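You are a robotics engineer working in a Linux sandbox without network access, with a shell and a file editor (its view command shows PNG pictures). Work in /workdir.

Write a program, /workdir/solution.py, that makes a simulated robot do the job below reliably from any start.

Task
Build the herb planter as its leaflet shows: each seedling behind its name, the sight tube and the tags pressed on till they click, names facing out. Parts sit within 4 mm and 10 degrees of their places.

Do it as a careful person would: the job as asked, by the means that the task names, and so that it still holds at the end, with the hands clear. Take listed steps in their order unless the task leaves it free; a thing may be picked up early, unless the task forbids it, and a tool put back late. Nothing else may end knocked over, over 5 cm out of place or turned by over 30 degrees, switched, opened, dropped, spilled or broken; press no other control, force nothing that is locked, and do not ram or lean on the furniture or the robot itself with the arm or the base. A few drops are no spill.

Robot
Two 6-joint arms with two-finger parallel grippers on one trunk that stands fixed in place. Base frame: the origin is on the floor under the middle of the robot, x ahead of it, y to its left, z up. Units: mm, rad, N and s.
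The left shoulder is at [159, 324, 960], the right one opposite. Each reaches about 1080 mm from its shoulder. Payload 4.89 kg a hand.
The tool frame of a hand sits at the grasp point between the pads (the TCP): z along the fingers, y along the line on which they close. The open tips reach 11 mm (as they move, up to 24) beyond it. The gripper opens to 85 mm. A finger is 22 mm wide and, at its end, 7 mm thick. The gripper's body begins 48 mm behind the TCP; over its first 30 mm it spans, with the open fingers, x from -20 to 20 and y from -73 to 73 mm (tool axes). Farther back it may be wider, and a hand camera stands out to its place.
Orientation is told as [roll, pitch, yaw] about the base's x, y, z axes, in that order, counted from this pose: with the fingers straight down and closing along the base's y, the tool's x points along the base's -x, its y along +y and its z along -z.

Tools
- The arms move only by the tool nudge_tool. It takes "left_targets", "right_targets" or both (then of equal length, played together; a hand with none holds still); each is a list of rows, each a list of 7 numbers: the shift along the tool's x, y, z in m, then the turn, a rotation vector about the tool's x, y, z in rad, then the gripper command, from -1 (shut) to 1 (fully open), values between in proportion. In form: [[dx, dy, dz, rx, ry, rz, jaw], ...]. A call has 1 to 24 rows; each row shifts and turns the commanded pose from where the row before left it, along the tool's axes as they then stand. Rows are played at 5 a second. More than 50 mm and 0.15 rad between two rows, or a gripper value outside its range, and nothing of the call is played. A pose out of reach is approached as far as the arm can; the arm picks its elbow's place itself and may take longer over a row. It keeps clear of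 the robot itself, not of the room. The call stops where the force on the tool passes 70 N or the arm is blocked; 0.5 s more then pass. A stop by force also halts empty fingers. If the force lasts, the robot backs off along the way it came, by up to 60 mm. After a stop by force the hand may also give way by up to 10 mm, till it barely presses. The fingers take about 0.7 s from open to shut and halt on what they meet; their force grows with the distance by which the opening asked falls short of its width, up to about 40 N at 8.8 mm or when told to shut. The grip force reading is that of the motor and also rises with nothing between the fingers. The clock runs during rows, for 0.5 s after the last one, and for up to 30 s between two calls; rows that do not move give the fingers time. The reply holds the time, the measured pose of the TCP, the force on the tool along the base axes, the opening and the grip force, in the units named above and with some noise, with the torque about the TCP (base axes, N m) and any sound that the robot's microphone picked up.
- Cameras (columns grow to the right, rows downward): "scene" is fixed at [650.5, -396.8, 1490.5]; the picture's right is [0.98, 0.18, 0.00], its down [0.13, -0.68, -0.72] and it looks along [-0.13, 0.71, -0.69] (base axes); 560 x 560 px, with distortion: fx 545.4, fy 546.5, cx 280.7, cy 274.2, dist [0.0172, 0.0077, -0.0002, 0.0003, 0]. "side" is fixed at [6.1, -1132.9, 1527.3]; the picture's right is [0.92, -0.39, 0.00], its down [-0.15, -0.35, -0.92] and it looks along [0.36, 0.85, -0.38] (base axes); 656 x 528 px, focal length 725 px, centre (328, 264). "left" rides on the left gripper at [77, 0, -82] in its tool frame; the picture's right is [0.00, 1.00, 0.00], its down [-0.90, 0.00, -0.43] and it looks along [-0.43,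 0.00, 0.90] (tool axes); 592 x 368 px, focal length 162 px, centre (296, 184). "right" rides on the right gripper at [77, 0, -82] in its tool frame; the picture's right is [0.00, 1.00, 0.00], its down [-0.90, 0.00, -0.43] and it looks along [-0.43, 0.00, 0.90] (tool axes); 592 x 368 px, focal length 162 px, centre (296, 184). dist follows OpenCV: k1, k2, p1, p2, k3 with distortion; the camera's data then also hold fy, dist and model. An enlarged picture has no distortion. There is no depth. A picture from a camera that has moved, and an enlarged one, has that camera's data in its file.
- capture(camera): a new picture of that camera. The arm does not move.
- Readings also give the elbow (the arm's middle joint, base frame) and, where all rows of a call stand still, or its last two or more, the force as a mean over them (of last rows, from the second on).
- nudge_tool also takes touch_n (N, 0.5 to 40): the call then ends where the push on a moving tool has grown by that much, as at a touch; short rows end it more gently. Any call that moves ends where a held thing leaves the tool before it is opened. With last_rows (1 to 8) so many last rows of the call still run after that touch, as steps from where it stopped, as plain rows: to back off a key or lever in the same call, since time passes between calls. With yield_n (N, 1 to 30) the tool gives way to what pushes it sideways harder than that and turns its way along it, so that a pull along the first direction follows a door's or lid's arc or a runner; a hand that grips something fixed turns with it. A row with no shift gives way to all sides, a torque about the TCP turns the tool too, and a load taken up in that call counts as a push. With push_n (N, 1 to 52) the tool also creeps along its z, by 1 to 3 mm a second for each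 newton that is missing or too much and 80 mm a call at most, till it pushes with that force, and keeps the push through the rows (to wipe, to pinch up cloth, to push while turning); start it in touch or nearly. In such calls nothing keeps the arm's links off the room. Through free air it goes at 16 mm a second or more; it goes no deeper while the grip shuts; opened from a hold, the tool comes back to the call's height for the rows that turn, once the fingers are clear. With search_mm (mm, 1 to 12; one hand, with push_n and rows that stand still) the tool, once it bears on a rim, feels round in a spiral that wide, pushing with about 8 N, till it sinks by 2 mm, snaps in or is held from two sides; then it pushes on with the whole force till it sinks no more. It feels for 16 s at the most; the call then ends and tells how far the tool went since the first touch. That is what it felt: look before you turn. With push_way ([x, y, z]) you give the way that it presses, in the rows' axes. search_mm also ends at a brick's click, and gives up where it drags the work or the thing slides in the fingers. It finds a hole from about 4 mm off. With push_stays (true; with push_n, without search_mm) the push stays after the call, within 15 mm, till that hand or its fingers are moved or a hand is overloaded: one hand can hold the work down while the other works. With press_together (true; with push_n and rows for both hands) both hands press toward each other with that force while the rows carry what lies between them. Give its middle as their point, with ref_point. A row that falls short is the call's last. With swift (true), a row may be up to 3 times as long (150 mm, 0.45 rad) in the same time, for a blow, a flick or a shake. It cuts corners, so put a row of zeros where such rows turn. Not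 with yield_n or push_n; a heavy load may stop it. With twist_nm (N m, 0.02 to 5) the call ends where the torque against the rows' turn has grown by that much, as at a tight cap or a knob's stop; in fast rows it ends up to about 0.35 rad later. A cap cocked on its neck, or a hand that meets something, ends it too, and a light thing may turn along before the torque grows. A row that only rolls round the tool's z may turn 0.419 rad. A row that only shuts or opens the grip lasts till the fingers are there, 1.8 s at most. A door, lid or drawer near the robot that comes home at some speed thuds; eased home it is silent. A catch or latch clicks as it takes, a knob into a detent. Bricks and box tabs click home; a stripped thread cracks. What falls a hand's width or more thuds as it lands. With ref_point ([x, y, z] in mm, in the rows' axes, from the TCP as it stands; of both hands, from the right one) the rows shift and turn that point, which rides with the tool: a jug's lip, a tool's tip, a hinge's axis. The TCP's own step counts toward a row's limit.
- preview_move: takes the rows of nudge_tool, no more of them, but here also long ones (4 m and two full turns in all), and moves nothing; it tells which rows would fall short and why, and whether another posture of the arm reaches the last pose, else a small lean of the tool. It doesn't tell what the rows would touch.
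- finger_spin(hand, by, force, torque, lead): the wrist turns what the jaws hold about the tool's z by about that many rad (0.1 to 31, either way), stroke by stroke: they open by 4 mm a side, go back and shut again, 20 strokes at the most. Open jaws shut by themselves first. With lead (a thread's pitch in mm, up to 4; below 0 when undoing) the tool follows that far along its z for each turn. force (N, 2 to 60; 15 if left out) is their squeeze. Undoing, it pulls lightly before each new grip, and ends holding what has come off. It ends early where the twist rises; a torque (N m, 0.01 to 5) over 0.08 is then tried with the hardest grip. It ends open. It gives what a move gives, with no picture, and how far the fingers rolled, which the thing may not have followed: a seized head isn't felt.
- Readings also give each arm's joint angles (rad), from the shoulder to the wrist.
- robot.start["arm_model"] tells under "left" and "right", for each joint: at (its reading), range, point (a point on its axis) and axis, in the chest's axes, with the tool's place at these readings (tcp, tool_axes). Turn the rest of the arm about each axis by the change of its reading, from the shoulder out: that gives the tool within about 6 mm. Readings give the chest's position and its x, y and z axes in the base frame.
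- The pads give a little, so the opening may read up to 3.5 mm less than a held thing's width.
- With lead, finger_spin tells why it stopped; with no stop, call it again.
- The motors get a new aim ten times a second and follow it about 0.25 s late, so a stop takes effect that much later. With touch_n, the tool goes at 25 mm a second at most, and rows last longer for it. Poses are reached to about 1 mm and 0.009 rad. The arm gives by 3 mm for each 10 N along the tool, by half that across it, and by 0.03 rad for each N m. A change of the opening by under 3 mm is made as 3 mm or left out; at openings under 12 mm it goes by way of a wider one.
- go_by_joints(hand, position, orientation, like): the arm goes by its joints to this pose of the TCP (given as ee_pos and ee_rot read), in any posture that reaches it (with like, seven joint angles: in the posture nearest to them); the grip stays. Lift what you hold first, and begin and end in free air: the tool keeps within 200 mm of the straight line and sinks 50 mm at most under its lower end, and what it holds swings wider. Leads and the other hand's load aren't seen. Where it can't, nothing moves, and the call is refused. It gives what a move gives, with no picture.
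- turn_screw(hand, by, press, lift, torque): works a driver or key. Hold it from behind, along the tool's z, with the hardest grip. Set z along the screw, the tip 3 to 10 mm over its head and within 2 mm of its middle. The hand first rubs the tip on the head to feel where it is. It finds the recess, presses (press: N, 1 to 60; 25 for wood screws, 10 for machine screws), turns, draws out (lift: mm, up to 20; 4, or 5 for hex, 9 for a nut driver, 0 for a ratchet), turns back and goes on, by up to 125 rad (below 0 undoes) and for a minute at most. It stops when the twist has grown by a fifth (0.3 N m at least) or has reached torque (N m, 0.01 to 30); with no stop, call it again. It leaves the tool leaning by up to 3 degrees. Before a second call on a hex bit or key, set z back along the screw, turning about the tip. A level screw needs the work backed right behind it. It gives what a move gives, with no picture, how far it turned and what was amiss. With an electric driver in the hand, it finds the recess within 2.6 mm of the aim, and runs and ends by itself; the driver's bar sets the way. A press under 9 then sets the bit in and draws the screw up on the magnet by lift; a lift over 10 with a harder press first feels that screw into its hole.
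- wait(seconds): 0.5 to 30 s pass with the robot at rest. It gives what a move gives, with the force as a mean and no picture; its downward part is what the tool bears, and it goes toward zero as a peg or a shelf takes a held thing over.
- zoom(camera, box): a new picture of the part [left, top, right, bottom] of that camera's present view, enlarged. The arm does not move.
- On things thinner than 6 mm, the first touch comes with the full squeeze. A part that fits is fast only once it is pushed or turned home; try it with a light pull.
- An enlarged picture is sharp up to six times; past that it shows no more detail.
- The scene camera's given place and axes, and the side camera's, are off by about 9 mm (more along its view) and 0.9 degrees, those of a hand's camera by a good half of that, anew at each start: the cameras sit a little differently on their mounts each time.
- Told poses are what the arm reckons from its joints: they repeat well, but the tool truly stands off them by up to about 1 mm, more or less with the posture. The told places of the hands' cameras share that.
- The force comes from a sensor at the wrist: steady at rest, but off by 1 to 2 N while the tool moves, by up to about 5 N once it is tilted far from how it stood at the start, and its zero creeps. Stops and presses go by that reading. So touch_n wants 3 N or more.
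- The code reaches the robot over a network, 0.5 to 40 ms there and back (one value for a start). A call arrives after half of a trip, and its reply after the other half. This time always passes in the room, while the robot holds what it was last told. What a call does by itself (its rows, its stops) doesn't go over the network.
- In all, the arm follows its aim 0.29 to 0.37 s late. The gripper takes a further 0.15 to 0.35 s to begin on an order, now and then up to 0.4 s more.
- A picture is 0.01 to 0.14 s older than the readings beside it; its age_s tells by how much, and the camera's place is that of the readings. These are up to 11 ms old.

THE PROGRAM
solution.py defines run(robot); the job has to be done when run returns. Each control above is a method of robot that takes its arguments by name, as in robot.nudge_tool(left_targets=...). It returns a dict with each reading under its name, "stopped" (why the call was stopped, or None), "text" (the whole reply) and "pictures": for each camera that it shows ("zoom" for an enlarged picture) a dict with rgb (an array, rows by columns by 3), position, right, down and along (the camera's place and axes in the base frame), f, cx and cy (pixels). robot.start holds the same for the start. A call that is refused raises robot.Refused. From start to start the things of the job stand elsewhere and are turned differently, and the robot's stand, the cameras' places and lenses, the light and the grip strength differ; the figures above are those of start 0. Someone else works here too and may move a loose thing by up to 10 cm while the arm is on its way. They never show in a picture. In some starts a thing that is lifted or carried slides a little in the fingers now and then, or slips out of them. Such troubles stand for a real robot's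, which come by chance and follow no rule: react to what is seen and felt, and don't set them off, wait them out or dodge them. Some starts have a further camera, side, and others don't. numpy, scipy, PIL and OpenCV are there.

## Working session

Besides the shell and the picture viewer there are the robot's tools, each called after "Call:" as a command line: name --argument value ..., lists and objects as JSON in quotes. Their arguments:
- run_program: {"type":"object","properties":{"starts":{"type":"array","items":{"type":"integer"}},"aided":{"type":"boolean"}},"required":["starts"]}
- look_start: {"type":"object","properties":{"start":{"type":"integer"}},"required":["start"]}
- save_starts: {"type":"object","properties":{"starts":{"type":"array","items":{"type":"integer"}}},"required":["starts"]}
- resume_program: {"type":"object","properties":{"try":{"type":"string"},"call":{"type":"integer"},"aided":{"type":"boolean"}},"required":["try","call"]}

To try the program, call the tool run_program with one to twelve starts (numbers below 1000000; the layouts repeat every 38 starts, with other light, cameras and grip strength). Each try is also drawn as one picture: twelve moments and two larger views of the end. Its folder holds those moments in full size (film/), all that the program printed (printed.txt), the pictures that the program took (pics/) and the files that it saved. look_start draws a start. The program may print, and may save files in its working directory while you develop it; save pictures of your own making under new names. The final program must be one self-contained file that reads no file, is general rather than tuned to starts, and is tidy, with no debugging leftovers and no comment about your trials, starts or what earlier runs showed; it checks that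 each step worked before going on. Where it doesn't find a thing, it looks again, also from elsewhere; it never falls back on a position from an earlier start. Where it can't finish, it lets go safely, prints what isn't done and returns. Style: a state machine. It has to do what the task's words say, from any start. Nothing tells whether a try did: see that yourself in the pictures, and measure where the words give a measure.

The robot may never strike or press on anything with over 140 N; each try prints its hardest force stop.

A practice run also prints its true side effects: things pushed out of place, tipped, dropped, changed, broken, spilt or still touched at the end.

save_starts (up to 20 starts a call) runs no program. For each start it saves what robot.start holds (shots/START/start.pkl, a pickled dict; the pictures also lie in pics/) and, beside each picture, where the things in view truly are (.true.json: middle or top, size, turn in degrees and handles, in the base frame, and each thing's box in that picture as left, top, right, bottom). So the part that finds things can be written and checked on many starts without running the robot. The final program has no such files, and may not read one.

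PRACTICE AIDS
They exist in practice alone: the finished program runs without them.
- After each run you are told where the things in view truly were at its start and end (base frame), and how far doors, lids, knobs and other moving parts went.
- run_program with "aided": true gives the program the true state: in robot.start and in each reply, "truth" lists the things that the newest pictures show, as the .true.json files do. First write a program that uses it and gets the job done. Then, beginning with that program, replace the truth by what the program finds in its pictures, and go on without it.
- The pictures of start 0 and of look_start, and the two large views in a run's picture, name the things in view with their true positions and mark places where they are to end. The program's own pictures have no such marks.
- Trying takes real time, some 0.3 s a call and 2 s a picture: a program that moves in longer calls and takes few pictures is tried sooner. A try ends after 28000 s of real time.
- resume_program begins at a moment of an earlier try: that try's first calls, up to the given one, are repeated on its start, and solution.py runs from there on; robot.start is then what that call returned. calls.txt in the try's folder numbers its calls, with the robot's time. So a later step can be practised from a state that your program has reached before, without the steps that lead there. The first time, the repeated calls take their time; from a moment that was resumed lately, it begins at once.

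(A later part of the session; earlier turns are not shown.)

```bash
cd /workdir && cat src/d_survey.py src/e_arm.py
```

```text
# ------------------------------------------------------------- the work place

NEXT_DOOR = 692.0   # this far from the table's left edge, beyond a tape, another kit begins
SHEET = Block(None, (-3, 300), (-212, 212), (-5, 1))
SHEET_STAND = Block(None, (15, 200), (-212, 212), (0, 12))
SHEET_SLOPE = spin(y=rad(-62))
SHAPES["leaflet"] = Shape([    # the planter from above, its shelf, and the planter from the front
    Flat("print", (36, -191), (82, -191), (82, -11), (36, -11)),
    Flat("print", (12, -146), (36, -146), (36, -19), (12, -19)),
    Flat("print", (62, 162), (75, 150), (58, 40), (27, 41), (14, 50), (14, 82), (25, 160)),
], round_=False)


class Room:
    """The table, the walls behind and beside it, the leaflet on its stand, and the kit next door."""

    def __init__(self, front, left, level):
        self.front, self.left, self.level = front, left, level
        self.leaflet = shift(front + 400, left - 345, level)    # the middle of its lower edge
        self.leaflet_home = self.leaflet                        # where it stood at first
        self.headroom = 78.0                                    # the height kept over the other kit
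        self.width = 700.0                                      # of the part of the table that is searched

    def with_leaflet_slid(self, way):
        other = copy.copy(self)
        other.leaflet = self.leaflet @ shift(y=way)
        return other

    def leaflet_gap(self, points):
        local = apply(inverse(self.leaflet), points)
        return np.minimum(SHEET.distance(apply(inverse(SHEET_SLOPE), local)), SHEET_STAND.distance(local))

    def distance(self, points):
        x, y, z = points.T
        beyond = y - self.left + NEXT_DOOR
        ahead = apply(inverse(self.leaflet_home @ SHEET_SLOPE), points)[:, 2]
        corners = [(x - 215, z - 810, 0 * x),                               # the robot's stand
                   (beyond, z - self.level - self.headroom, 0 * x),         # the other kit
                   (beyond + 25, z - self.level - 280, ahead - 20)]         # its leaflet
        return np.min([*np.linalg.norm(np.maximum(corners, 0), axis=1), self.leaflet_gap(points),
                       self.left + 12 - y, self.front + 680 - x], 0)

    def holds(self, points, margin=0.0):
        """Which points lie over the kit's part of the table, off the leaflet."""
        points = np.atleast_2d(points)
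        x, y = points[:, 0] - self.front, self.left - points[:, 1]
        local = apply(inverse(self.leaflet), points)
        under_leaflet = (local[:, 0] > -margin) & (np.abs(local[:, 1]) < 205 + margin)
        return (x > margin) & (x < 580 - margin) & (y > margin) & (y < self.width - margin) & ~under_leaflet

    def in_sight(self, view, point):
        """Whether a point is in a picture, and not behind the leaflet."""
        ray = np.linspace(point, view.pose[:3, 3], 80)[4:]
        return view.shows(view.project(point)[0]) and self.leaflet_gap(ray).min() > 0


def plan_view(view, image, xs, ys, level):
    """An image as it lies on a level, rows along x and columns along y; nan where it isn't seen."""
    x, y = np.meshgrid(xs, ys, indexing="ij")
    pixels = view.project(np.stack([x, y, np.full(x.shape, level)], -1))[0]
    seen = view.shows(pixels)
    values = sample(image, pixels)
    return np.where(seen if values.ndim == 2 else seen[..., None], values, np.nan)


def find_table(view, level):
    """The table's front and left edges from its wooden border; also sets the camera's white."""
    top = plan_view(view, view.rgb, np.arange(480, 700, 5), np.arange(-100, 500, 5), level)
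    view.camera.white = np.nanpercentile(top.reshape(-1, 3), 65, axis=0)
    xs, ys = np.arange(200, 900, 2.0), np.arange(-200, 950, 2.0)
    wood = np.nan_to_num(plan_view(view, view.tint("wood"), xs, ys, level))
    pale = np.nan_to_num(plan_view(view, view.tint("pale"), xs, ys, level))
    ahead = (ys > -100) & (ys < 480)
    border, inside = wood[:, ahead].mean(1), pale[:, ahead].mean(1)
    rows = range(8, len(xs) - 130)
    merits = [border[i - 6:i].mean() + inside[i:i + 20].mean() - inside[i - 6:i].mean() for i in rows]
    row = rows[int(np.argmax(merits))]
    border = wood[row:row + 130].mean(0)
    columns = range(int(np.searchsorted(ys, 400)), len(ys) - 8)
    contrasts = [border[i:i + 5].mean() - border[i - 8:i - 1].mean() for i in columns]
    column = columns[int(np.argmax(contrasts))]
    if max(merits) < 0.9 or max(contrasts) < 0.15:
        return None
    return Room(xs[row] - 15, ys[column] + 14, level)


def find_leaflet(views, room):
    """Places the leaflet by the drawings along its lower edge; tells whether they were seen."""
    poses = [room.leaflet @ spin(z=rad(a)) @ SHEET_SLOPE for a in range(-6, 7, 2)]
    score, pose = search(views, SHAPES["leaflet"], poses, grid(90, 5), 4.0)
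    sheet = Part("leaflet", pose)
    refine(views, sheet, (), (6, 4, 2.5, 1.6))
    if score > 0.45:
        room.leaflet = sheet.pose @ inverse(SHEET_SLOPE)
    return score > 0.45


def seeds(views, room, colour, height, size):
    """Places on the table where a patch of a colour, at least size mm thick, is seen."""
    places = []
    for view in views:
        scale = view.focus / (view.pose[2, 3] - room.level)
        mask = (view.tint(colour) > 0.5).astype(np.uint8)
        depth = cv2.distanceTransform(mask, cv2.DIST_L2, 3)
        window = int(12 * scale) * 2 + 1
        tops = (depth >= ndimage.maximum_filter(depth, window)) & (depth > size * scale / 2)
        pixels = np.argwhere(tops)[:, ::-1].astype(float)
        pixels = pixels[view.shows(pixels)]
        points = view.ground(pixels, room.level + height)
        places += list(points[room.holds(points, -10)])
    kept = []
    for place in places:
        if all(np.linalg.norm(place - other) > 12 for other in kept):
            kept.append(place)
    return kept


def find_board(views, room, kind, heights=(0,)):
    """The trough or the deck: the biggest patch of its colour, then its outline, either way round.

    With more heights than one it may lie on other things, and aslant."""
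    shape, free = SHAPES[kind], {"rise": 20, "tilt": 0.2} if len(heights) > 1 else {}
    xs, ys = room.front + np.arange(18, 400, 3.0), room.left - np.arange(18, 690, 3.0)
    level = room.level + np.mean(heights) + shape.middle[2]
    layers = np.nan_to_num([plan_view(view, view.tint(shape.colour), xs, ys, level) for view in views])
    mask = ndimage.binary_closing(layers.max(0) > 0.8, iterations=2)
    mask = ndimage.binary_opening(ndimage.binary_fill_holes(mask), iterations=4)
    labels, count = ndimage.label(mask)
    if not count:
        return None
    cells = np.argwhere(labels == 1 + np.bincount(labels.ravel())[1:].argmax())
    points = np.c_[xs[cells[:, 0]], ys[cells[:, 1]]]
    x, y = points.mean(0)
    yaw = heading(np.linalg.svd(points - (x, y), full_matrices=False)[2][0])
    ways = []
    for half, height in itertools.product((0, np.pi), heights):
        poses = [shape.resting(x, y, room.level + height, yaw + half + rad(a)) for a in (-6, -3, 0, 3, 6)]
        score, pose = search(views, shape, poses, grid(32, 4), 5.0)
        way = Part(kind, pose)
        refine(views, way, (), (14, 9) * bool(free) + (6, 4, 2.5, 1.3, 1.0), **free)
        way.score = evidence(views, way, (), 5.0) + evidence(views, way)
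        if score > 0.25 and way.score > 0.7:
            ways.append(way)
    return max(ways, key=lambda way: way.score, default=None)


def attitudes(shape, place, level, lying):
    """The poses that a part may rest in at a place: standing, or on its side."""
    if not lying:
        return [shape.resting(*place[:2], level, yaw) for yaw in ([0] if shape.round else full_turn(12) / 2)]
    return [shape.resting(*place[:2], level, yaw, tip) for yaw in full_turn(18) for tip in shape.lying]


def locate(views, room, kind, place, lying, others):
    """The best fitting part of a kind near a place; its score tells how well its colour and its edges show."""
    shape, radius = SHAPES[kind], 30 if family(kind) in ("seedling", "float", "pot") else 21
    near = [view for view in views if room.in_sight(view, np.array([*place[:2], room.level + 15]))]
    if not near:
        return None
    score, pose = search(near, shape, attitudes(shape, place, room.level, lying), grid(radius, 3), 2.5)
    if score < 0.25:
        return None
    part = Part(kind, pose)
    turns = (0,) if shape.round and not lying else (-8, -4, 0, 4, 8)
    poses = [turn_about(part, pose, 0, 0, 0, rad(a)) for a in turns]
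    score, part.pose = search(near, shape, poses, grid(3, 1), 1.6)
    if score < 0.3:
        return None
    refine(near, part, others)
    part.score = (score + evidence(near, part, others)) / 2
    return part


def foliage(views, part):
    """How much purple leaf, green, and broad green leaf a seedling shows, as shares of its crown's outline."""
    shares = []
    for view in views:
        crown = apply(part.pose, np.vstack([circle(13, 72), circle(15, 98)]))
        if view.shows(view.project(crown)[0]).mean() > 0.9:
            zone = view.cover([crown]) > 0
            green = (view.tint("green") > 0.5).astype(np.uint8)
            lit = green & (view.rgb[..., 1] > 0.5 * view.camera.white[1])
            shares.append([view.tint("purple")[zone].mean(), green[zone].mean(), lit[zone].mean()])
    return np.median(shares, 0) if shares else np.zeros(3)


SEEDS = {"wick": (13, 10), "tube": (20, 4), "float": (50, 3), "pot": (35, 8), "seedling": (28, 12), "tag": (12, 3)}
SURE = 0.66     # a part found with a lower score needs a closer look


def repeats(part, mistakes):
    return part.score < SURE and any(np.linalg.norm(part.middle - other.middle) < 12 for other in mistakes)


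def find_parts(views, room, wanted, fixed, mistakes):
    """Looks for the wanted numbers of parts of each kind, off the fixed parts and unlike earlier mistakes."""
    def candidates(kind, lying):
        height, size = SEEDS[family(kind)]
        places = seeds(views, room, SHAPES[kind].colour, min(height, 15) if lying else height, size)
        places = [p for p in places if all(other.distance(p[None])[0] > 0 for other in fixed)]
        if lying:
            places = [p for p in places if all(other.score < SURE or other.distance(p[None])[0] > 3 for other in taken)]
        parts = filter(None, (locate(views, room, kind, place, lying, fixed) for place in places))
        return [part for part in parts
                if part.score > 0.41 and room.holds(part.middle)[0] and not repeats(part, mistakes)]

    def choose(pool):
        chosen, left = [], dict(counts)
        for part in sorted(pool, key=lambda p: -p.score):
            core = apply(part.pose, part.shape.solid * (0.6, 0.6, 1))
            apart = all(other.distance(core).min() > 0 and np.linalg.norm(other.middle - part.middle) > 20
                        for other in chosen + list(fixed))
            if left[part.kind] and apart:
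                chosen.append(part)
                left[part.kind] -= 1
        return chosen

    herbs = [herb for herb in HERBS if wanted.get(herb)]
    counts = {kind: count for kind, count in wanted.items() if count and kind not in HERBS and kind != "deck"}
    if herbs:
        counts[herbs[0]] = len(herbs)
    pool = [part for kind in counts for part in candidates(kind, False)]
    taken = choose(pool)
    for kind, count in counts.items():
        if sum(part.kind == kind and part.score > 0.75 for part in taken) < count or kind in TAGS + ("tube",):
            pool += candidates(kind, True)
    taken = choose(pool)
    for part in taken:
        refine(views, part, taken + list(fixed))
    name_seedlings(views, [part for part in taken if part.kind in HERBS], herbs)
    return taken


def colour_clouds(views, room, colour, radius, place, others):
    """Clouds of points near a place, round each of which the pictures show a ball of a colour, off the known parts."""
    steps, heights = np.arange(-92, 93, 4.0), np.arange(3, 130, 4.0)
    cells = np.stack(np.meshgrid(place[0] + steps, place[1] + steps, room.level + heights, indexing="ij"), -1)
    known = [apply(part.pose, piece.vertices)
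             for part in others for piece in part.shape.pieces if piece.colour == colour]
    votes = np.zeros(cells.shape[:3])
    for view in views:
        patches = ndimage.binary_fill_holes((view.tint(colour) > 0.4) & (view.cover(known, 1.0) == 0))
        pixels, scale = view.project(cells)
        depth = sample(cv2.distanceTransform(patches.astype(np.uint8), cv2.DIST_L2, 3), pixels) / scale
        votes += view.shows(pixels) * np.minimum(depth / radius, 1)
    inside = votes > 0.5 * len(views) - 0.4
    if not inside.any():
        return []
    inside[inside] = np.min([part.gap(cells[inside], True) for part in others], 0) > 0
    labels, count = ndimage.label(inside)
    clouds = [labels == 1 + index for index in np.argsort(-ndimage.maximum(votes, labels, np.arange(count) + 1))[:5]]
    return [cells[cloud][np.argsort(-votes[cloud])[:300]] for cloud in clouds]


def examine(views, part, others):
    """Whether close pictures from several sides show a part about where it is guessed to be; fits it there."""
    if part.kind in HERBS and part.upright:
        return sum(plug_shows(view, part, others) for view in views) > 1
    refine(views, part, others, (4, 2.5, 1.5, 1.2, 1.0), 4)
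    return confirm(views, part, others) and part.score > SURE


def find_fallen(views, room, kind, place, others, mistakes):
    """A part in any attitude near a place, on the table or on other parts; or None."""
    shape = SHAPES[kind]
    cores = [piece for piece in shape.pieces if piece.colour == shape.colour and isinstance(piece, Round)]
    slants = np.arccos(np.linspace(1, -1, 90))
    poses = [spin(z=2.4 * k) @ spin(x=slant) @ spin(z=roll) @ shift(z=-(core.low + core.high) / 2)
             for k, slant in enumerate(slants) for core in cores
             for roll in ([0] if shape.round else full_turn(6) / 2)]
    radius, found = 0.7 * min(cores[0].radius, 0.7 * (cores[0].high - cores[0].low)), []
    for cloud in colour_clouds(views, room, shape.colour, radius, place, others):
        middle = cloud.mean(0)
        guesses = [search(views, shape, [shift(*middle) @ pose], cloud - middle, 2.5) for pose in poses]
        for _, pose in sorted(guesses, key=lambda guess: -guess[0])[:8]:
            part = Part(kind, pose)
            refine(views, part, others, (6, 4, 2.5, 1.5, 1.2, 1.0), 10, 0.3)
            part.score = (evidence(views, part, others) + evidence(views, part, others, 1.6)) / 2
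            inner = 0.7 * part.outline + 0.3 * part.middle
            free = np.min([inner[:, 2] - room.level, *(other.gap(inner) for other in others)], 0) > 0
            if part.score > 0.5 and free.mean() > 0.7 and not repeats(part, mistakes):
                found.append(part)
    part = max(found, key=lambda part: part.score, default=None)
    if part and kind == "wick" and part.pose[2, 2] < 0:     # its ends are alike
        part.pose = part.end_for_end
    if part:
        up = part.pose[2 if part.headed else 0, :2]     # as with any part on its side, y is to point upward
        part.pose = part.pose @ spin(z=heading(up) - np.pi / 2 if shape.round else np.pi * (up[1] < 0))
    return part


def name_seedlings(views, seedlings, herbs):
    """Basil is purple, coriander has broad light leaves and chives have thin dark ones.

    The leaves also tell which way round a seedling lies."""
    merits = []
    for seedling in seedlings:
        turned = Part(seedling.kind, seedling.end_for_end)
        if not seedling.upright and foliage(views, turned)[:2].sum() > foliage(views, seedling)[:2].sum():
            seedling.pose = turned.pose
        purple, green, broad = foliage(views, seedling)
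        merits.append({"basil": 2 * purple - green, "coriander": green / 2 + 2 * (broad - 0.2),
                       "chive": green / 2 - 2 * (broad - 0.2)})
    orders = itertools.permutations(herbs, len(seedlings))
    names = max(orders, key=lambda order: sum(merit[herb] for merit, herb in zip(merits, order)))
    for seedling, name in zip(seedlings, names):
        seedling.kind = name
# ------------------------------------------------------------------- the arm
# The left arm does all the work. Its joints are, from the shoulder out: swing,
# upper arm, elbow, wrist pitch, wrist side and roll.

ARM_BASE = np.array([60.0, 420.0, 960.0])
UPPER_ARM, FOREARM, WRIST, HAND = 425.0, 392.0, 100.0, 242.1
JOINT_RANGES = np.array([(-1.7, 1.7), (-1.66, 1.95), (0.15, 2.86), (-1.15, 4.76), (0.25, 2.9), (-3.05, 3.05)])


def arm_frames(joints):
    """For rows of joint angles: the tool's poses, and the arm's points and directions."""
    swing, upper, elbow, pitch, side, roll = (column[:, None] for column in np.atleast_2d(joints).T)
    ahead = np.c_[np.cos(swing), -np.sin(swing), 0 * swing]
    left = np.c_[np.sin(swing), np.cos(swing), 0 * swing]
    knee = ARM_BASE - 7 * left + UPPER_ARM * (np.sin(upper) * ahead + np.cos(upper) * UP)
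    wrist = knee + FOREARM * (np.sin(upper + elbow) * ahead + np.cos(upper + elbow) * UP)
    link = np.cos(upper + elbow - pitch) * ahead - np.sin(upper + elbow - pitch) * UP
    z = np.sin(side) * np.cross(left, link) - np.cos(side) * left
    x = np.sin(roll) * np.cross(z, link) - np.cos(roll) * link
    centre = wrist - 127 * left + WRIST * link
    tools = np.tile(np.eye(4), (len(z), 1, 1))
    tools[:, :3] = np.stack([x, np.cross(z, x), z, centre + HAND * z], 2)
    return tools, (knee, wrist, centre, left, link, z)


def joints_for(tools, spare=0.11):
    """The joint angles for an array of tool poses; nan where a joint would have less than spare left of its range."""
    tools = np.reshape(tools, (-1, 4, 4))
    x, z = tools[:, :3, 0], tools[:, :3, 2]
    centre = tools[:, :3, 3] - HAND * z - ARM_BASE
    with np.errstate(invalid="ignore", divide="ignore"):
        swing = -np.arctan2(centre[:, 1], centre[:, 0]) - np.arcsin(134 / np.hypot(centre[:, 0], centre[:, 1]))
        ahead = np.c_[np.cos(swing), -np.sin(swing), 0 * swing]
        left = np.c_[np.sin(swing), np.cos(swing), 0 * swing]
        link = np.cross(z, left)
        link /= np.linalg.norm(link, axis=1, keepdims=True)
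        wrist = centre - WRIST * link
        out, up = (wrist * ahead).sum(1), wrist[:, 2]
        elbow = np.arccos((out ** 2 + up ** 2 - UPPER_ARM ** 2 - FOREARM ** 2) / (2 * UPPER_ARM * FOREARM))
        upper = np.arctan2(out, up) - np.arctan2(FOREARM * np.sin(elbow), UPPER_ARM + FOREARM * np.cos(elbow))
        pitch = upper + elbow - np.arctan2(-link[:, 2], (link * ahead).sum(1))
        side = np.arccos(np.clip(-(z * left).sum(1), -1, 1))
        roll = np.arctan2((x * np.cross(z, link)).sum(1), -(x * link).sum(1))
        joints = np.c_[swing, upper, elbow, pitch, side, roll]
        joints[~((joints > JOINT_RANGES[:, 0] + spare) & (joints < JOINT_RANGES[:, 1] - spare)).all(1)] = np.nan
    return joints


def arm_balls(joints):
    """For rows of joint angles: the middles of balls that fill the arm, and their radii."""
    knee, wrist, centre, left, link, z = arm_frames(joints)[1]
    balls = [(knee - way * left, 58) for way in (20, 80, 140)]
    balls += [(knee + share * (wrist - knee), 50) for share in np.linspace(0.15, 0.9, 8)]
    balls += [(wrist, 71)] + [(wrist - way * left, 45) for way in (45, 85, 127)]
    balls += [(centre - way * link, 43) for way in (-10, 50, 110)]
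    balls += [(centre + way * z, 43) for way in (-20, 40, 80)]
    return np.stack([middle for middle, _ in balls], 1), np.array([radius for _, radius in balls])


class Arm:
    """Moves the left hand through tool poses and keeps the newest readings."""

    def __init__(self, robot):
        self.robot, self.reading = robot, robot.start
        self.opening = FULL_OPENING

    def tool(self, hand="left"):
        pose = shift(*self.reading[hand + "_ee_pos"])
        pose[:3, :3] = Rotation.from_euler("xyz", self.reading[hand + "_ee_rot"]).as_matrix()
        return pose @ TOOL_DOWN

    @property
    def joints(self):
        return np.delete(self.reading["left_joint angles"], 2)

    @property
    def width(self):
        return float(self.reading["left_opening"])

    @property
    def clicked(self):
        sounds = [line for line in self.reading["text"].splitlines() if line.startswith("heard")]
        return any("snap" in line or "click" in line for line in sounds)

    @property
    def slipped(self):
        """Whether the last move ended as the hold gave out. A light hold on felt may only seem to."""
        return "left the tool" in (self.reading["stopped"] or "")

    def play(self, poses, hand="left", **options):
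        """Runs through poses that lie a row apart; returns why that was stopped, or None."""
        jaw = 2 * self.opening / FULL_OPENING - 1 if hand == "left" else 1.0
        for first in range(0, len(poses), 24):
            chain = [self.tool(hand), *poses[first:first + 24]]
            steps = [inverse(a) @ b for a, b in zip(chain, chain[1:])]
            rows = [[*(step[:3, 3] / 1000).tolist(), *rotation_vector(step).tolist(), jaw] for step in steps]
            self.reading = self.robot.nudge_tool(**{hand + "_targets": rows}, **options)
            if self.reading["stopped"]:
                return self.reading["stopped"]
        return None

    def retrace(self, poses):
        """Goes back along the poses that it was running through when it was stopped."""
        reached = int(np.linalg.norm((np.array(poses) - self.tool())[:, :3] * (300, 300, 300, 1), axis=(1, 2)).argmin())
        for pose in poses[max(0, reached - 3):reached][::-1]:
            self.line(pose)

    def line(self, goal, step=30.0, hand="left", **options):
        """Goes straight to a pose, step mm a row; returns why that was stopped, or None."""
        for _ in range(5):
            stopped = self.play(line_between(self.tool(hand), goal, step), hand, **options)
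            if not self.slipped:
                break
        return stopped

    def settle(self, goal):
        """Takes out what is left of the way to a near pose."""
        for _ in range(3):
            rest = inverse(self.tool()) @ goal
            if np.linalg.norm(rest[:3, 3]) < 0.2 and np.linalg.norm(rotation_vector(rest)) < 0.002:
                break
            self.play(line_between(self.tool(), goal, 10.0) + [goal])

    def grip(self, opening):
        self.opening = float(np.clip(opening, 0, FULL_OPENING))
        for _ in range(4):
            if not self.play([self.tool()] * 3):
                break

    def rest(self, seconds=0.5):
        self.reading = self.robot.wait(seconds=seconds)


def line_between(start, goal, step):
    """Poses along the straight way from one pose to another, the last included."""
    way, turn = goal[:3, 3] - start[:3, 3], rotation_vector(inverse(start) @ goal)
    count = int(max(np.linalg.norm(way) / step, np.linalg.norm(turn) / (0.003 * step))) + 1
    return [shift(*way * share) @ start @ spin(*turn * share) for share in np.arange(1, count + 1) / count]


def swing_between(start, goal, straight=False):
    """Tool poses, a row apart and gentle at both ends, as the joints turn evenly from some angles to others.

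    If straight, the tool turns like that but keeps to a line."""
    tools = arm_frames(np.linspace(start, goal, 12))[0]
    steps = inverse(tools[:-1]) @ tools[1:]
    way = np.linalg.norm(steps[:, :3, 3], axis=1).max() * 11
    turn = Rotation.from_matrix(steps[:, :3, :3]).magnitude().max() * 11
    count = int(max(way / 42, turn / 0.13)) + 1
    shares = np.cumsum([0.5] + [1.0] * (count - 1) + [0.5])[:, None] / count
    poses = arm_frames(start + shares * (goal - start))[0]
    if straight:
        poses[:, :3, 3] = tools[0, :3, 3] + shares * (tools[-1] - tools[0])[:3, 3]
    return poses
```

```bash
cd /workdir && cat src/f_plan.py
```

```text
# ------------------------------------------------------------------ planning

class Step:
    """One part to fit: its seat in the trough's frame, and the step whose part takes it, if the trough doesn't."""

    def __init__(self, kind, seat, entry, guide=None, catch=3.0):
        self.kind, self.seat, self.guide = kind, shift(*seat), guide
        self.lead = entry - seat[2]     # how far over the seat its foot must be to come in from the side
        self.catch = catch              # if it stops higher than this over the seat, it has missed the way in
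        self.clicks = kind in TAGS + ("tube",)
        self.entry = np.array([*seat[:2], entry])


def leaflet_steps():
    rod_top = FLOOR + 84.5
    wicks = [Step("wick", (x, 0, FLOOR), 25, catch=10) for x in STATIONS]
    deck = Step("deck", (0, 0, DECK_FOOT), rod_top)
    pots = [Step("pot", (x, 0, POT_FOOT), DECK_TOP, deck, 10) for x in STATIONS]
    seedlings = [Step(herb, (x, 0, POT_FOOT + 4), POT_FOOT + 49.7, pot, 12)
                 for herb, x, pot in zip(HERBS, STATIONS, pots)]
    tags = [Step(tag, (x, SHELF_PEGS, 10), 20.8, catch=7) for tag, x in zip(TAGS, STATIONS)]
    return [*wicks, Step("float", (GAUGE, 0, FLOOR), 14), deck, Step("tube", (GAUGE, 0, DECK_TOP), rod_top, deck, 7),
            *pots, *seedlings, *tags]


STEPS = leaflet_steps()


class Grip:
    """How the fingers take a kind of part."""

    def __init__(self, width, tips, turns=None, lean=26, lying_at=0, lying_width=None, length=None):
        self.width, self.tips = width, tips     # of the standing part; tips is their height on it
        self.turns = turns                      # of the closing line from the part's y; None for any
        self.lean = rad(lean)                   # the most that the hand may lean to fit the part
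        self.lying_at = lying_at                # where along a lying part the tips go
        self.lying_width = lying_width or width
        self.length = length                    # if a lying part can be taken by its ends


GRIPS = {
    "wick": Grip(21.8, 13, lying_at=18, length=24.9),
    "float": Grip(6.6, 62, lying_at=18, lying_width=26),
    "deck": Grip(61.8, 7, turns=(0, np.pi), lean=1),
    "tube": Grip(26.4, 14, lean=18, lying_at=27, length=45.8),
    "pot": Grip(51.8, 41.5, lean=32, lying_at=44, length=49.7),
    **{herb: Grip(35.6, 47.5, lying_at=38) for herb in HERBS},
    **{tag: Grip(49, 21, turns=(np.pi / 2, -np.pi / 2), lean=32, lying_at=22) for tag in TAGS},
}
BRIDGE = Grip(23, 4, turns=(np.pi / 2, -np.pi / 2))      # the deck between two holes, where its sides are out of reach
LEANS = rad([0, 8, -8, 16, -16, 23, -23, 30, -30, 37, -37, 45, -45, 55, -55])
TILTS = rad([0, 12, 22, 30, 38, 45, 52, 58, 64])
RISES = np.array([0.0, 10, 25, 45, 75])
HOVER = 75.0                # the hand looks at a part from this far over its grasp
AMPLE = 8.0                 # more room than this makes no pose better
LEAFLET_PLACES = (-44, -62, 0, 35)      # where along its lower edge the leaflet may be slid to


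def first(results):
    return next(filter(None, results), None)


def standing_grasp(grip, turn, lean):
    """The tool's pose in the frame of a standing part."""
    pivot = grip.tips + 8 * np.cos(lean) + 11 * abs(np.sin(lean))
    return shift(z=pivot) @ spin(z=turn) @ TOOL_DOWN @ spin(y=lean) @ shift(z=8 - tip_reach(grip.width))


def lying_grasp(part, pose, quarter, tilt, side):
    """The tool's pose in the frame of a lying part, and the width between the fingers.

    The hand leans back toward the part's top end, or so many quarter turns from there, with the camera on
    its upper side or, where side is -1, on its lower one."""
    grip, level = GRIPS[part.kind], apply(pose, part.shape.solid)[:, 2].min()
    width, along = (grip.length, grip.length / 2) if quarter % 2 else (grip.lying_width, grip.lying_at)
    corner = 11 * min(1, tilt / rad(25))
    spot = apply(pose, (0, 0, along))
    spot[2] = max(level + 1.3, spot[2] - 11) + (11 - corner) * np.sin(tilt)
    turned = spin(z=heading(side * np.cross(pose[:3, 0], UP)) + quarter * np.pi / 2) @ TOOL_DOWN @ spin(y=side * tilt)
    return inverse(pose) @ shift(*spot) @ turned @ shift(corner * side, 0, -tip_reach(width)), width


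def raised(poses, heights):
    """Each pose at each height above itself, as an array of poses by heights."""
    lifted = np.repeat(np.reshape(poses, (-1, 1, 4, 4)), len(heights), 1)
    lifted[..., 2, 3] += heights
    return lifted


class Move:
    """How one part is picked up and where it is put; a move that isn't final only sets it down better."""

    def __init__(self, part, grasp, width, lean, cost=0.0, rough=False):
        self.part, self.grasp, self.width, self.lean = part, grasp, width, lean
        self.cost = cost + 9 * lean
        self.rough = rough      # whether the part may turn in any way as the fingers shut
        self.merit, self.final, self.aims, self.misses = -np.inf, False, 0, 0
        self.opening = self.origin = self.goal = None

    def fits(self, width):
        """Whether the fingers may be holding the part at this width."""
        return 3 < width < self.opening - 1 if self.rough else abs(width - self.width) < 5


def fair_holds(part):
    """Lists of like moves whose pads lie flat on a part."""
    grip, holds = GRIPS[part.kind], []
    if part.pose[2, 2] > 0.4:
        holds += [[Move(part, standing_grasp(grip, turn, lean), grip.width, abs(lean)) for turn in turns]
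                  for lean in (LEANS if grip.lean > 0.1 else LEANS[:1])
                  for turns in ([[turn] for turn in grip.turns] if grip.turns else [full_turn(24)])]
    if part.kind == "deck":
        middle = shift(x=np.mean(STATIONS[1:]))
        holds += [[Move(part, middle @ standing_grasp(BRIDGE, turn, 0), BRIDGE.width, 0.0, 9)] for turn in BRIDGE.turns]
    elif not part.upright:
        holds += [[Move(part, *lying_grasp(part, part.pose, quarter, tilt, side), tilt / 4)]
                  for quarter in range(0, 4, 1 if grip.length else 2) for tilt in TILTS for side in (1, -1)]
    return holds


def rough_holds(part):
    """Moves that just pinch a part somewhere near its middle, one to a list."""
    holds = []
    for yaw, lean, aside, depth in itertools.product(full_turn(24), LEANS[:7], (0, 6, -6, 10, -10), (7, 2, -3)):
        tool = shift(*part.middle) @ spin(z=yaw) @ TOOL_DOWN @ spin(y=lean)
        width = 3 * (np.abs(apply(inverse(tool), part.outline)[:, 1]).max() // 1.5) - 3
        if width < FULL_OPENING - 8:
            grasp = inverse(part.pose) @ tool @ shift(aside, 0, depth - tip_reach(width))
            holds.append([Move(part, grasp, width, abs(lean) / 2, (abs(aside) + width - depth) / 3, rough=True)])
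    return holds


class Shove:
    """How the shut fingers slide the leaflet by way mm: from the tool pose start, beside its edge, to end."""

    def __init__(self, way, start, end):
        self.way, self.start, self.end = way, start, end


class Planner:
    def __init__(self, room, parts):
        self.room, self.parts = room, parts
        self.roll = 0.0         # the wrist's roll at present
        self.shunned = []       # tool poses at which something went wrong
        self.graze = 0.0        # how far the hand may seem to reach into a part

    def supposing(self, gone=(), room=None):
        other = copy.copy(self)
        other.room, other.parts = room or self.room, [part for part in self.parts if part not in gone]
        return other

    # --- judging tool poses

    def part_gaps(self, points, reach, skip):
        """The distance of balls from the nearest part, up to 25 mm."""
        gaps = np.full(len(points), 25.0)
        for part in self.parts:
            near = np.abs(points - part.middle).max(1) - reach < part.shape.extent + 25
            if part is not skip and near.any():
                gaps[near] = np.minimum(gaps[near], part.gap(points[near], True) - reach[near] + self.graze)
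        return gaps

    def gaps(self, points, radii, skip):
        """The least distance of each row of balls from the room and the parts."""
        flat, reach = points.reshape(-1, 3), np.tile(radii, len(points))
        gaps = np.minimum(self.room.distance(flat) - reach, self.part_gaps(flat, reach, skip))
        gaps[flat[:, 2] - 1.2 * reach < self.room.level + 0.3] = -5
        return gaps.reshape(len(points), -1).min(1)

    def clearance(self, tools, opening, part=None, held=None, spare=0.11):
        """How much room the arm has at each tool pose; a part with a pose in the hand counts as carried."""
        joints = joints_for(tools, spare)
        result = np.full(len(joints), -99.0)
        good = np.isfinite(joints[:, 0])
        if good.any():
            balls = hand_balls(round(opening))
            if held is not None:
                skin = apply(held, part.shape.skin)
                balls = np.vstack([balls, np.c_[skin, np.zeros(len(skin))]])
            poses = np.reshape(tools, (-1, 4, 4))[good]
            points = balls[:, :3] @ poses[:, :3, :3].transpose(0, 2, 1) + poses[:, None, :3, 3]
            middles, radii = arm_balls(joints[good])
            own = np.linalg.norm(middles[:, 15:, :2] - ARM_BASE[:2], axis=2).min(1) - 215
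            result[good] = np.min([self.gaps(points, balls[:, 3], part), self.gaps(middles, radii + 4, part), own], 0)
        return result.reshape(np.shape(tools)[:-2])

    def room_to_land(self, tools, part, width, opening):
        """The clearance for coming straight down to each tool pose and working the fingers there."""
        result = self.clearance(tools, width, part)
        good = result > 0
        if good.any():
            above = self.clearance(raised(tools[good], RISES), opening, part).min(1)
            result[good] = np.minimum(result[good], above)
        return np.minimum(result, AMPLE)

    def blindness(self, tools, targets, part):
        """For each tool pose, the share of some points that other parts hide from the camera."""
        targets = np.broadcast_to(targets, (len(tools), *np.shape(targets)[-2:]))[:, :, None]
        eyes = (tools @ CAMERA_IN_TOOL)[:, None, None, :3, 3]
        rays = targets + np.linspace(0.05, 0.85, 28)[:, None] * (eyes - targets)
        flat = rays.reshape(-1, 3)
        return (self.part_gaps(flat, np.zeros(len(flat)), part).reshape(rays.shape[:3]).min(2) < 1.5).mean(1)

    def distrust(self, tools):
        """For each tool pose, how often something went wrong at one like it."""
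        count = np.zeros(len(tools))
        for pose in self.shunned:
            change = inverse(pose) @ tools
            count += (np.linalg.norm(change[:, :3, 3], axis=1) < 25) & (np.trace(change, axis1=1, axis2=2) > 3.9)
        return count

    def viewpoint(self, target, yaws, part=None, leans=(0.0, -0.3), distances=(85, 125)):
        """The tool pose, at one of some headings, from which the camera best sees a point; or None."""
        choices = np.array(list(itertools.product(yaws, leans, distances)))
        tools = np.array([shift(*target) @ spin(z=yaw) @ TOOL_DOWN @ spin(y=lean) @ shift(z=-distance)
                          for yaw, lean, distance in choices])
        room = self.clearance(tools, FULL_OPENING)
        merits = np.minimum(room, 15) - 20 * self.blindness(tools, target + circle(12, 0, count=5), part) \
            - 10 * self.distrust(tools) - np.abs(joints_for(tools)[:, 5] - self.roll) - np.linspace(0, 3, len(tools))
        return tools[np.where(room > 5, merits, -np.inf).argmax()] if room.max() > 5 else None

    # --- choosing moves

    def picks(self, part, holds):
        """For each list of like moves the one that picks the part up best; the best of them first."""
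        marks = np.array([part.middle, part.pose[:3, 3] + 3 * UP])
        for width in {hold[0].width for hold in holds}:
            moves = [move for hold in holds for move in hold if move.width == width]
            for spare, cost in ((22, 0.0), (13, 1.5), (7, 4.0)):
                tools = np.array([part.pose @ move.grasp for move in moves])
                opening = min(width + spare, FULL_OPENING)
                gaps = self.room_to_land(tools, part, width, opening)
                blind = 3 * self.blindness(tools, marks, part) + 4 * self.blindness(shift(z=HOVER) @ tools, marks, part)
                awkward = 0.5 * np.abs(joints_for(tools)[:, 5] - self.roll) + 30 * np.abs(tools[:, 2, 1])
                merits = np.minimum(gaps, 3 * gaps - 5) - cost - blind - awkward - 8 * self.distrust(tools)
                for move, gap, merit in zip(moves, gaps, merits):
                    if gap > 0.5 and merit - move.cost > move.merit:
                        move.merit, move.opening = merit - move.cost, opening
                moves = [move for move, gap in zip(moves, gaps) if -10 < gap < AMPLE]
                if not moves:
                    break
        best = [max(hold, key=lambda move: move.merit) for hold in holds]
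        return sorted((move for move in best if move.opening), key=lambda move: -move.merit)

    def landing(self, part, goals, grasps, width, step=None):
        """The merits of putting a part down at some goals with some grasps; at a seat, the camera's sight counts."""
        tools = goals @ grasps
        room = self.room_to_land(tools, part, width, width + 6)
        merits = room - 0.8 * np.abs(joints_for(tools)[:, 5]) - 8 * self.distrust(tools)
        if step:
            marks = apply(np.reshape(goals, (-1, 4, 4))[0], [(0, 0, step.lead + rise) for rise in (2, 28, 45)])
            merits -= 7 * self.blindness(shift(z=step.lead + 28) @ tools, marks, part)
        return np.where(room > 0.3, merits, -np.inf)

    def seat_grasp(self, part, step, seat):
        """The grasp that suits a part's seat best; None if the hand can't get there."""
        grip = GRIPS[part.kind]
        choices = itertools.product(grip.turns or full_turn(12), LEANS[np.abs(LEANS) < grip.lean])
        turns, leans = np.array(list(choices)).T
        grasps = np.array([standing_grasp(grip, turn, lean) for turn, lean in zip(turns, leans)])
        merits = self.landing(part, seat, grasps, grip.width, step) - 9 * np.abs(leans)
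        return grasps[merits.argmax()] if np.isfinite(merits.max()) else None

    def free_spots(self, part):
        """Open places on the table, first those that are roomy, near the part and away from the edge."""
        xs, ys = self.room.front + np.arange(80, 300, 15), self.room.left - np.arange(170, 560, 15)
        spots = np.array([(x, y, self.room.level + 10) for x in xs if x > 440 for y in ys])
        room = np.min([other.distance(spots) for other in self.parts if other is not part], 0)
        merits = np.minimum(room, 90) - 0.03 * np.linalg.norm(spots - part.middle, axis=1) \
            + 0.25 * np.minimum(spots[:, 0] - self.room.front, 170)
        kept = []
        for index in np.argsort(-merits):
            spot = spots[index, :2]
            if room[index] > part.shape.solid[:, :2].max() + 15 and all(np.hypot(*spot - s) > 60 for s in kept):
                kept.append(spot)
        return kept[:4]

    def staging(self, part, grasp):
        """Poses on free spots, and their merits, in which a part stands ready for a grasp, or with none lies ready."""
        if grasp is None:
            tip = min(part.shape.lying, key=lambda tip: abs(np.cos(tip) - part.pose[2, 2]))
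            rest = part.shape.resting(0, 0, self.room.level, 0, tip)
            next_grasp, width = lying_grasp(part, rest, 0, rad(58), 1)
        else:
            rest, next_grasp, width = shift(z=self.room.level), grasp, GRIPS[part.kind].width
        poses = np.array([shift(*spot) @ spin(z=turn) @ rest for spot in self.free_spots(part)
                          for turn in full_turn(12)]).reshape(-1, 4, 4)
        room = self.room_to_land(poses @ next_grasp, part, width, width + 13) if len(poses) else np.zeros(0)
        if grasp is not None and part.shape.round:
            room = np.repeat(room.reshape(-1, 12).max(1), 12)
        return poses[room > 1], room[room > 1] - AMPLE

    def best_of(self, picks, goals_for, step=None):
        """The pick that goes best with one of its goals, with that goal filled in; or None."""
        best, best_merit = None, -np.inf
        for move in picks:
            goals, merits = goals_for(move)
            if move.merit + AMPLE > best_merit + 1 and len(goals) and (goals[0] @ move.grasp)[2, 2] < -0.3:
                merits = move.merit + merits + self.landing(move.part, goals, move.grasp, move.width, step)
                if merits.max() > best_merit:
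                    best, best_merit = move, merits.max()
                    move.goal, move.final = goals[merits.argmax()], step is not None
        return best

    def move(self, part, step=None, seat=None):
        """The move that brings a part to its seat or nearer to that, or with no seat to a free spot; or None."""
        grip = GRIPS[part.kind]
        grasp = self.seat_grasp(part, step, seat) if step else standing_grasp(grip, (grip.turns or [0])[0], 0)
        picks = [] if grasp is None else self.picks(part, fair_holds(part))
        if not picks:
            return None

        def seats(move):
            turns = full_turn(12) - heading(move.grasp[:3, 1]) if part.shape.round else [0]
            return np.array([seat @ spin(z=turn) for turn in turns]), 0.0

        move = self.best_of([pick for pick in picks if step and part.upright and pick.lean < grip.lean], seats, step)
        for next_grasp in [grasp] if part.upright or not part.shape.lying else [grasp, None]:
            if move is None:
                spots = self.staging(part, next_grasp)
                move = self.best_of(picks, lambda _: spots)
        return move

    def fish_out(self, part):
        """A move that gets a badly lying part to a free spot anyhow, with nothing else between the fingers; or None."""
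        sink, daring = self.room.level - part.outline[:, 2].min(), copy.copy(self)
        goals = np.array([shift(*spot - part.middle[:2], sink) @ part.pose for spot in self.free_spots(part)])
        daring.graze = 1.0

        def alone(move):
            span = grid(1, 0.1) * (10, move.width / 2, 0) + (0, 0, tip_reach(move.width) - 2)
            return self.part_gaps(apply(part.pose @ move.grasp, span), np.zeros(len(span)), part).min() > -1

        return self.best_of(filter(alone, daring.picks(part, rough_holds(part))), lambda _: (goals, 0.0))

    def put_away(self, move, held):
        """Where a held part can go: back to its place, or to a free spot, at worst as it hangs; or None."""
        part, level = move.part, self.room.level
        spots = self.free_spots(part)
        choices = [[move.origin]] if Part(part.kind, move.origin).outline[:, 2].min() < level + 3 else []
        for pose in (move.origin, TOOL_DOWN @ held):
            posed = Part(part.kind, pose)
            rest = shift(*-posed.middle[:2], level - posed.outline[:, 2].min()) @ pose
            choices.append([shift(*spot) @ spin(z=turn) @ rest for spot in spots for turn in full_turn(12)])
        for goals in filter(None, choices):
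            merits = self.landing(part, np.array(goals), inverse(held), move.width)
            if np.isfinite(merits.max()):
                return goals[merits.argmax()]
        return None

    def make_room(self, part, loose, step=None, seat=None):
        """A move that takes away one of the loose parts that are in a part's way; or None."""
        places = np.array([part.middle, seat[:3, 3] if step else part.middle])
        others = [other for other in loose if other is not part]
        in_way = sorted(others, key=lambda other: other.gap(places).min())[:7]
        if not self.supposing(in_way).move(part, step, seat):
            return None
        for other in in_way[::-1]:
            rest = [p for p in in_way if p is not other]
            if self.supposing(rest).move(part, step, seat):
                in_way = rest
        return first(self.move(other) for other in in_way) \
            or first(self.make_room(other, others) for other in in_way if step)

    def shove(self, place, loose=()):
        """How to slide the leaflet to a place along its lower edge, or a move that clears its way; or None."""
        way = (inverse(self.room.leaflet) @ self.room.leaflet_home @ shift(y=place))[1, 3]
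        if abs(way) < 9:
            return None
        after, ahead = self.supposing(room=self.room.with_leaflet_slid(way)), np.sign(way) * self.room.leaflet[:3, 1]
        in_way = [part for part in self.parts
                  if after.room.leaflet_gap(part.outline).min() < min(8, self.room.leaflet_gap(part.outline).min() - 1)]
        if in_way:
            return first(self.move(part) or self.make_room(part, loose) for part in in_way if part in loose)
        spot = apply(self.room.leaflet @ SHEET_SLOPE, (180, -np.sign(way) * 236, -20))
        choices = rad(list(itertools.product(range(-30, 31, 10), (30, 45, 60), (0, 90, 180, 270))))
        tools = np.array([shift(*spot) @ spin(z=yaw) @ TOOL_DOWN @ spin(y=-tilt) @ spin(z=roll) @ shift(z=-tip_reach(0))
                          for yaw, tilt, roll in choices])
        ends = shift(*abs(way) * ahead) @ tools
        room = np.min([self.clearance(tools @ shift(z=-back), 0) for back in (0, 35, HOVER)]
                      + [after.clearance(ends @ shift(z=-back), 0) for back in (0, HOVER)], 0)
        if room.max() < 4:
            return None
        start, balls = tools[(room - 6 * np.abs(choices[:, 0]) - 8 * self.distrust(tools)).argmax()], hand_balls(0)
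        slack = (self.room.leaflet_gap(apply(start, balls[:, :3])) - balls[:, 3]).min() + 2
        return Shove(way, start, shift(*(abs(way) + slack) * ahead) @ start)

    def next_move(self, parts, loose, step, seat):
        """The best move for one of some parts; if need be one that makes room, or goes low beside the other kit."""
        for self.room.headroom in (78.0, 30.0):
            moves = [move for move in (self.move(part, step, seat) for part in parts) if move]
            move = max(moves, key=lambda move: move.merit + 20 * move.final, default=None) \
                or first(self.make_room(part, loose, step, seat) for part in parts)
            if move:
                return move
        self.room.headroom = 78.0
        for place, part in itertools.product(LEAFLET_PLACES, parts):
            room = copy.copy(self.room)
            room.leaflet = room.leaflet_home @ shift(y=place)
            if self.supposing([other for other in loose if other is not part], room).move(part, step, seat):
                move = self.shove(place, loose)
                if move:
                    return move
        return first(self.fish_out(part) for part in parts)

    def route(self, start, goal, opening, part=None, held=None):
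        """Tool poses, a row apart, that lead from one pose to another clear of everything; or None.

        While every part's place is known, a load is carried low, so that it can't fall far."""
        below = hand_balls(round(opening))[:, :3]
        if held is not None:
            below = np.vstack([below, apply(held, part.shape.skin)])
        ends = np.vstack([joints_for(start, -0.1), joints_for(goal, 0.02)])
        room = self.clearance(np.array([start, goal]), opening, part, held, -0.1)
        if not np.isfinite(ends).all() or room[1] < -3:
            return None

        def height_of(pose):
            return apply(pose, below)[:, 2].min() - self.room.level

        def gap_along(poses, spare=-0.1):
            between = [line_between(a, b, 20)[0] for a, b in zip(poses, poses[1:])]
            return self.clearance(np.array([*poses, *between]), opening, part, held, spare).min()

        def over(height, low=False, by_hub=False):
            tops = [shift(z=max(0, height - height_of(end))) @ end for end in (start, goal)]
            stops = list(joints_for(tops, 0.0))
            if by_hub:
                hub = shift(self.room.front + 190, self.room.left - 330, self.room.level + height + 70)
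                middle = joints_for(hub @ TOOL_DOWN)[0]
                stops[1:1] = [np.r_[middle[:5], stop[5]] for stop in stops]
            if np.isfinite(stops).all():
                swing = np.concatenate([swing_between(a, b, low) for a, b in zip(stops, stops[1:])])
                if not low or gap_along([tops[0], *swing], 0.02) > 12 and min(map(height_of, swing)) > 18:
                    yield [*line_between(start, tops[0], 30), *swing, *line_between(tops[1], goal, 30)]

        def ways():
            if np.linalg.norm((goal - start)[:2, 3]) < 30:
                direct = swing_between(*ends)
                if min(map(height_of, direct)) > min(height_of(start), height_of(goal), 20) - 3:
                    yield list(direct)
            if held is not None and len(self.parts) > sum(KIT.values()):
                for height in (30, 45, 60, 80, 100, 118):
                    yield from over(height, low=True)
            for height, by_hub in ((118, False), (155, False), (155, True), (220, True), (300, False)):
                yield from over(height, by_hub=by_hub)

        needed = min(12, room.min() - 1)
        best = (min(needed, 0), None)
        for poses in ways():
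            gap = gap_along(poses)
            if gap >= needed:
                return poses
            if gap > best[0]:
                best = (gap, poses)
        return best[1]
```

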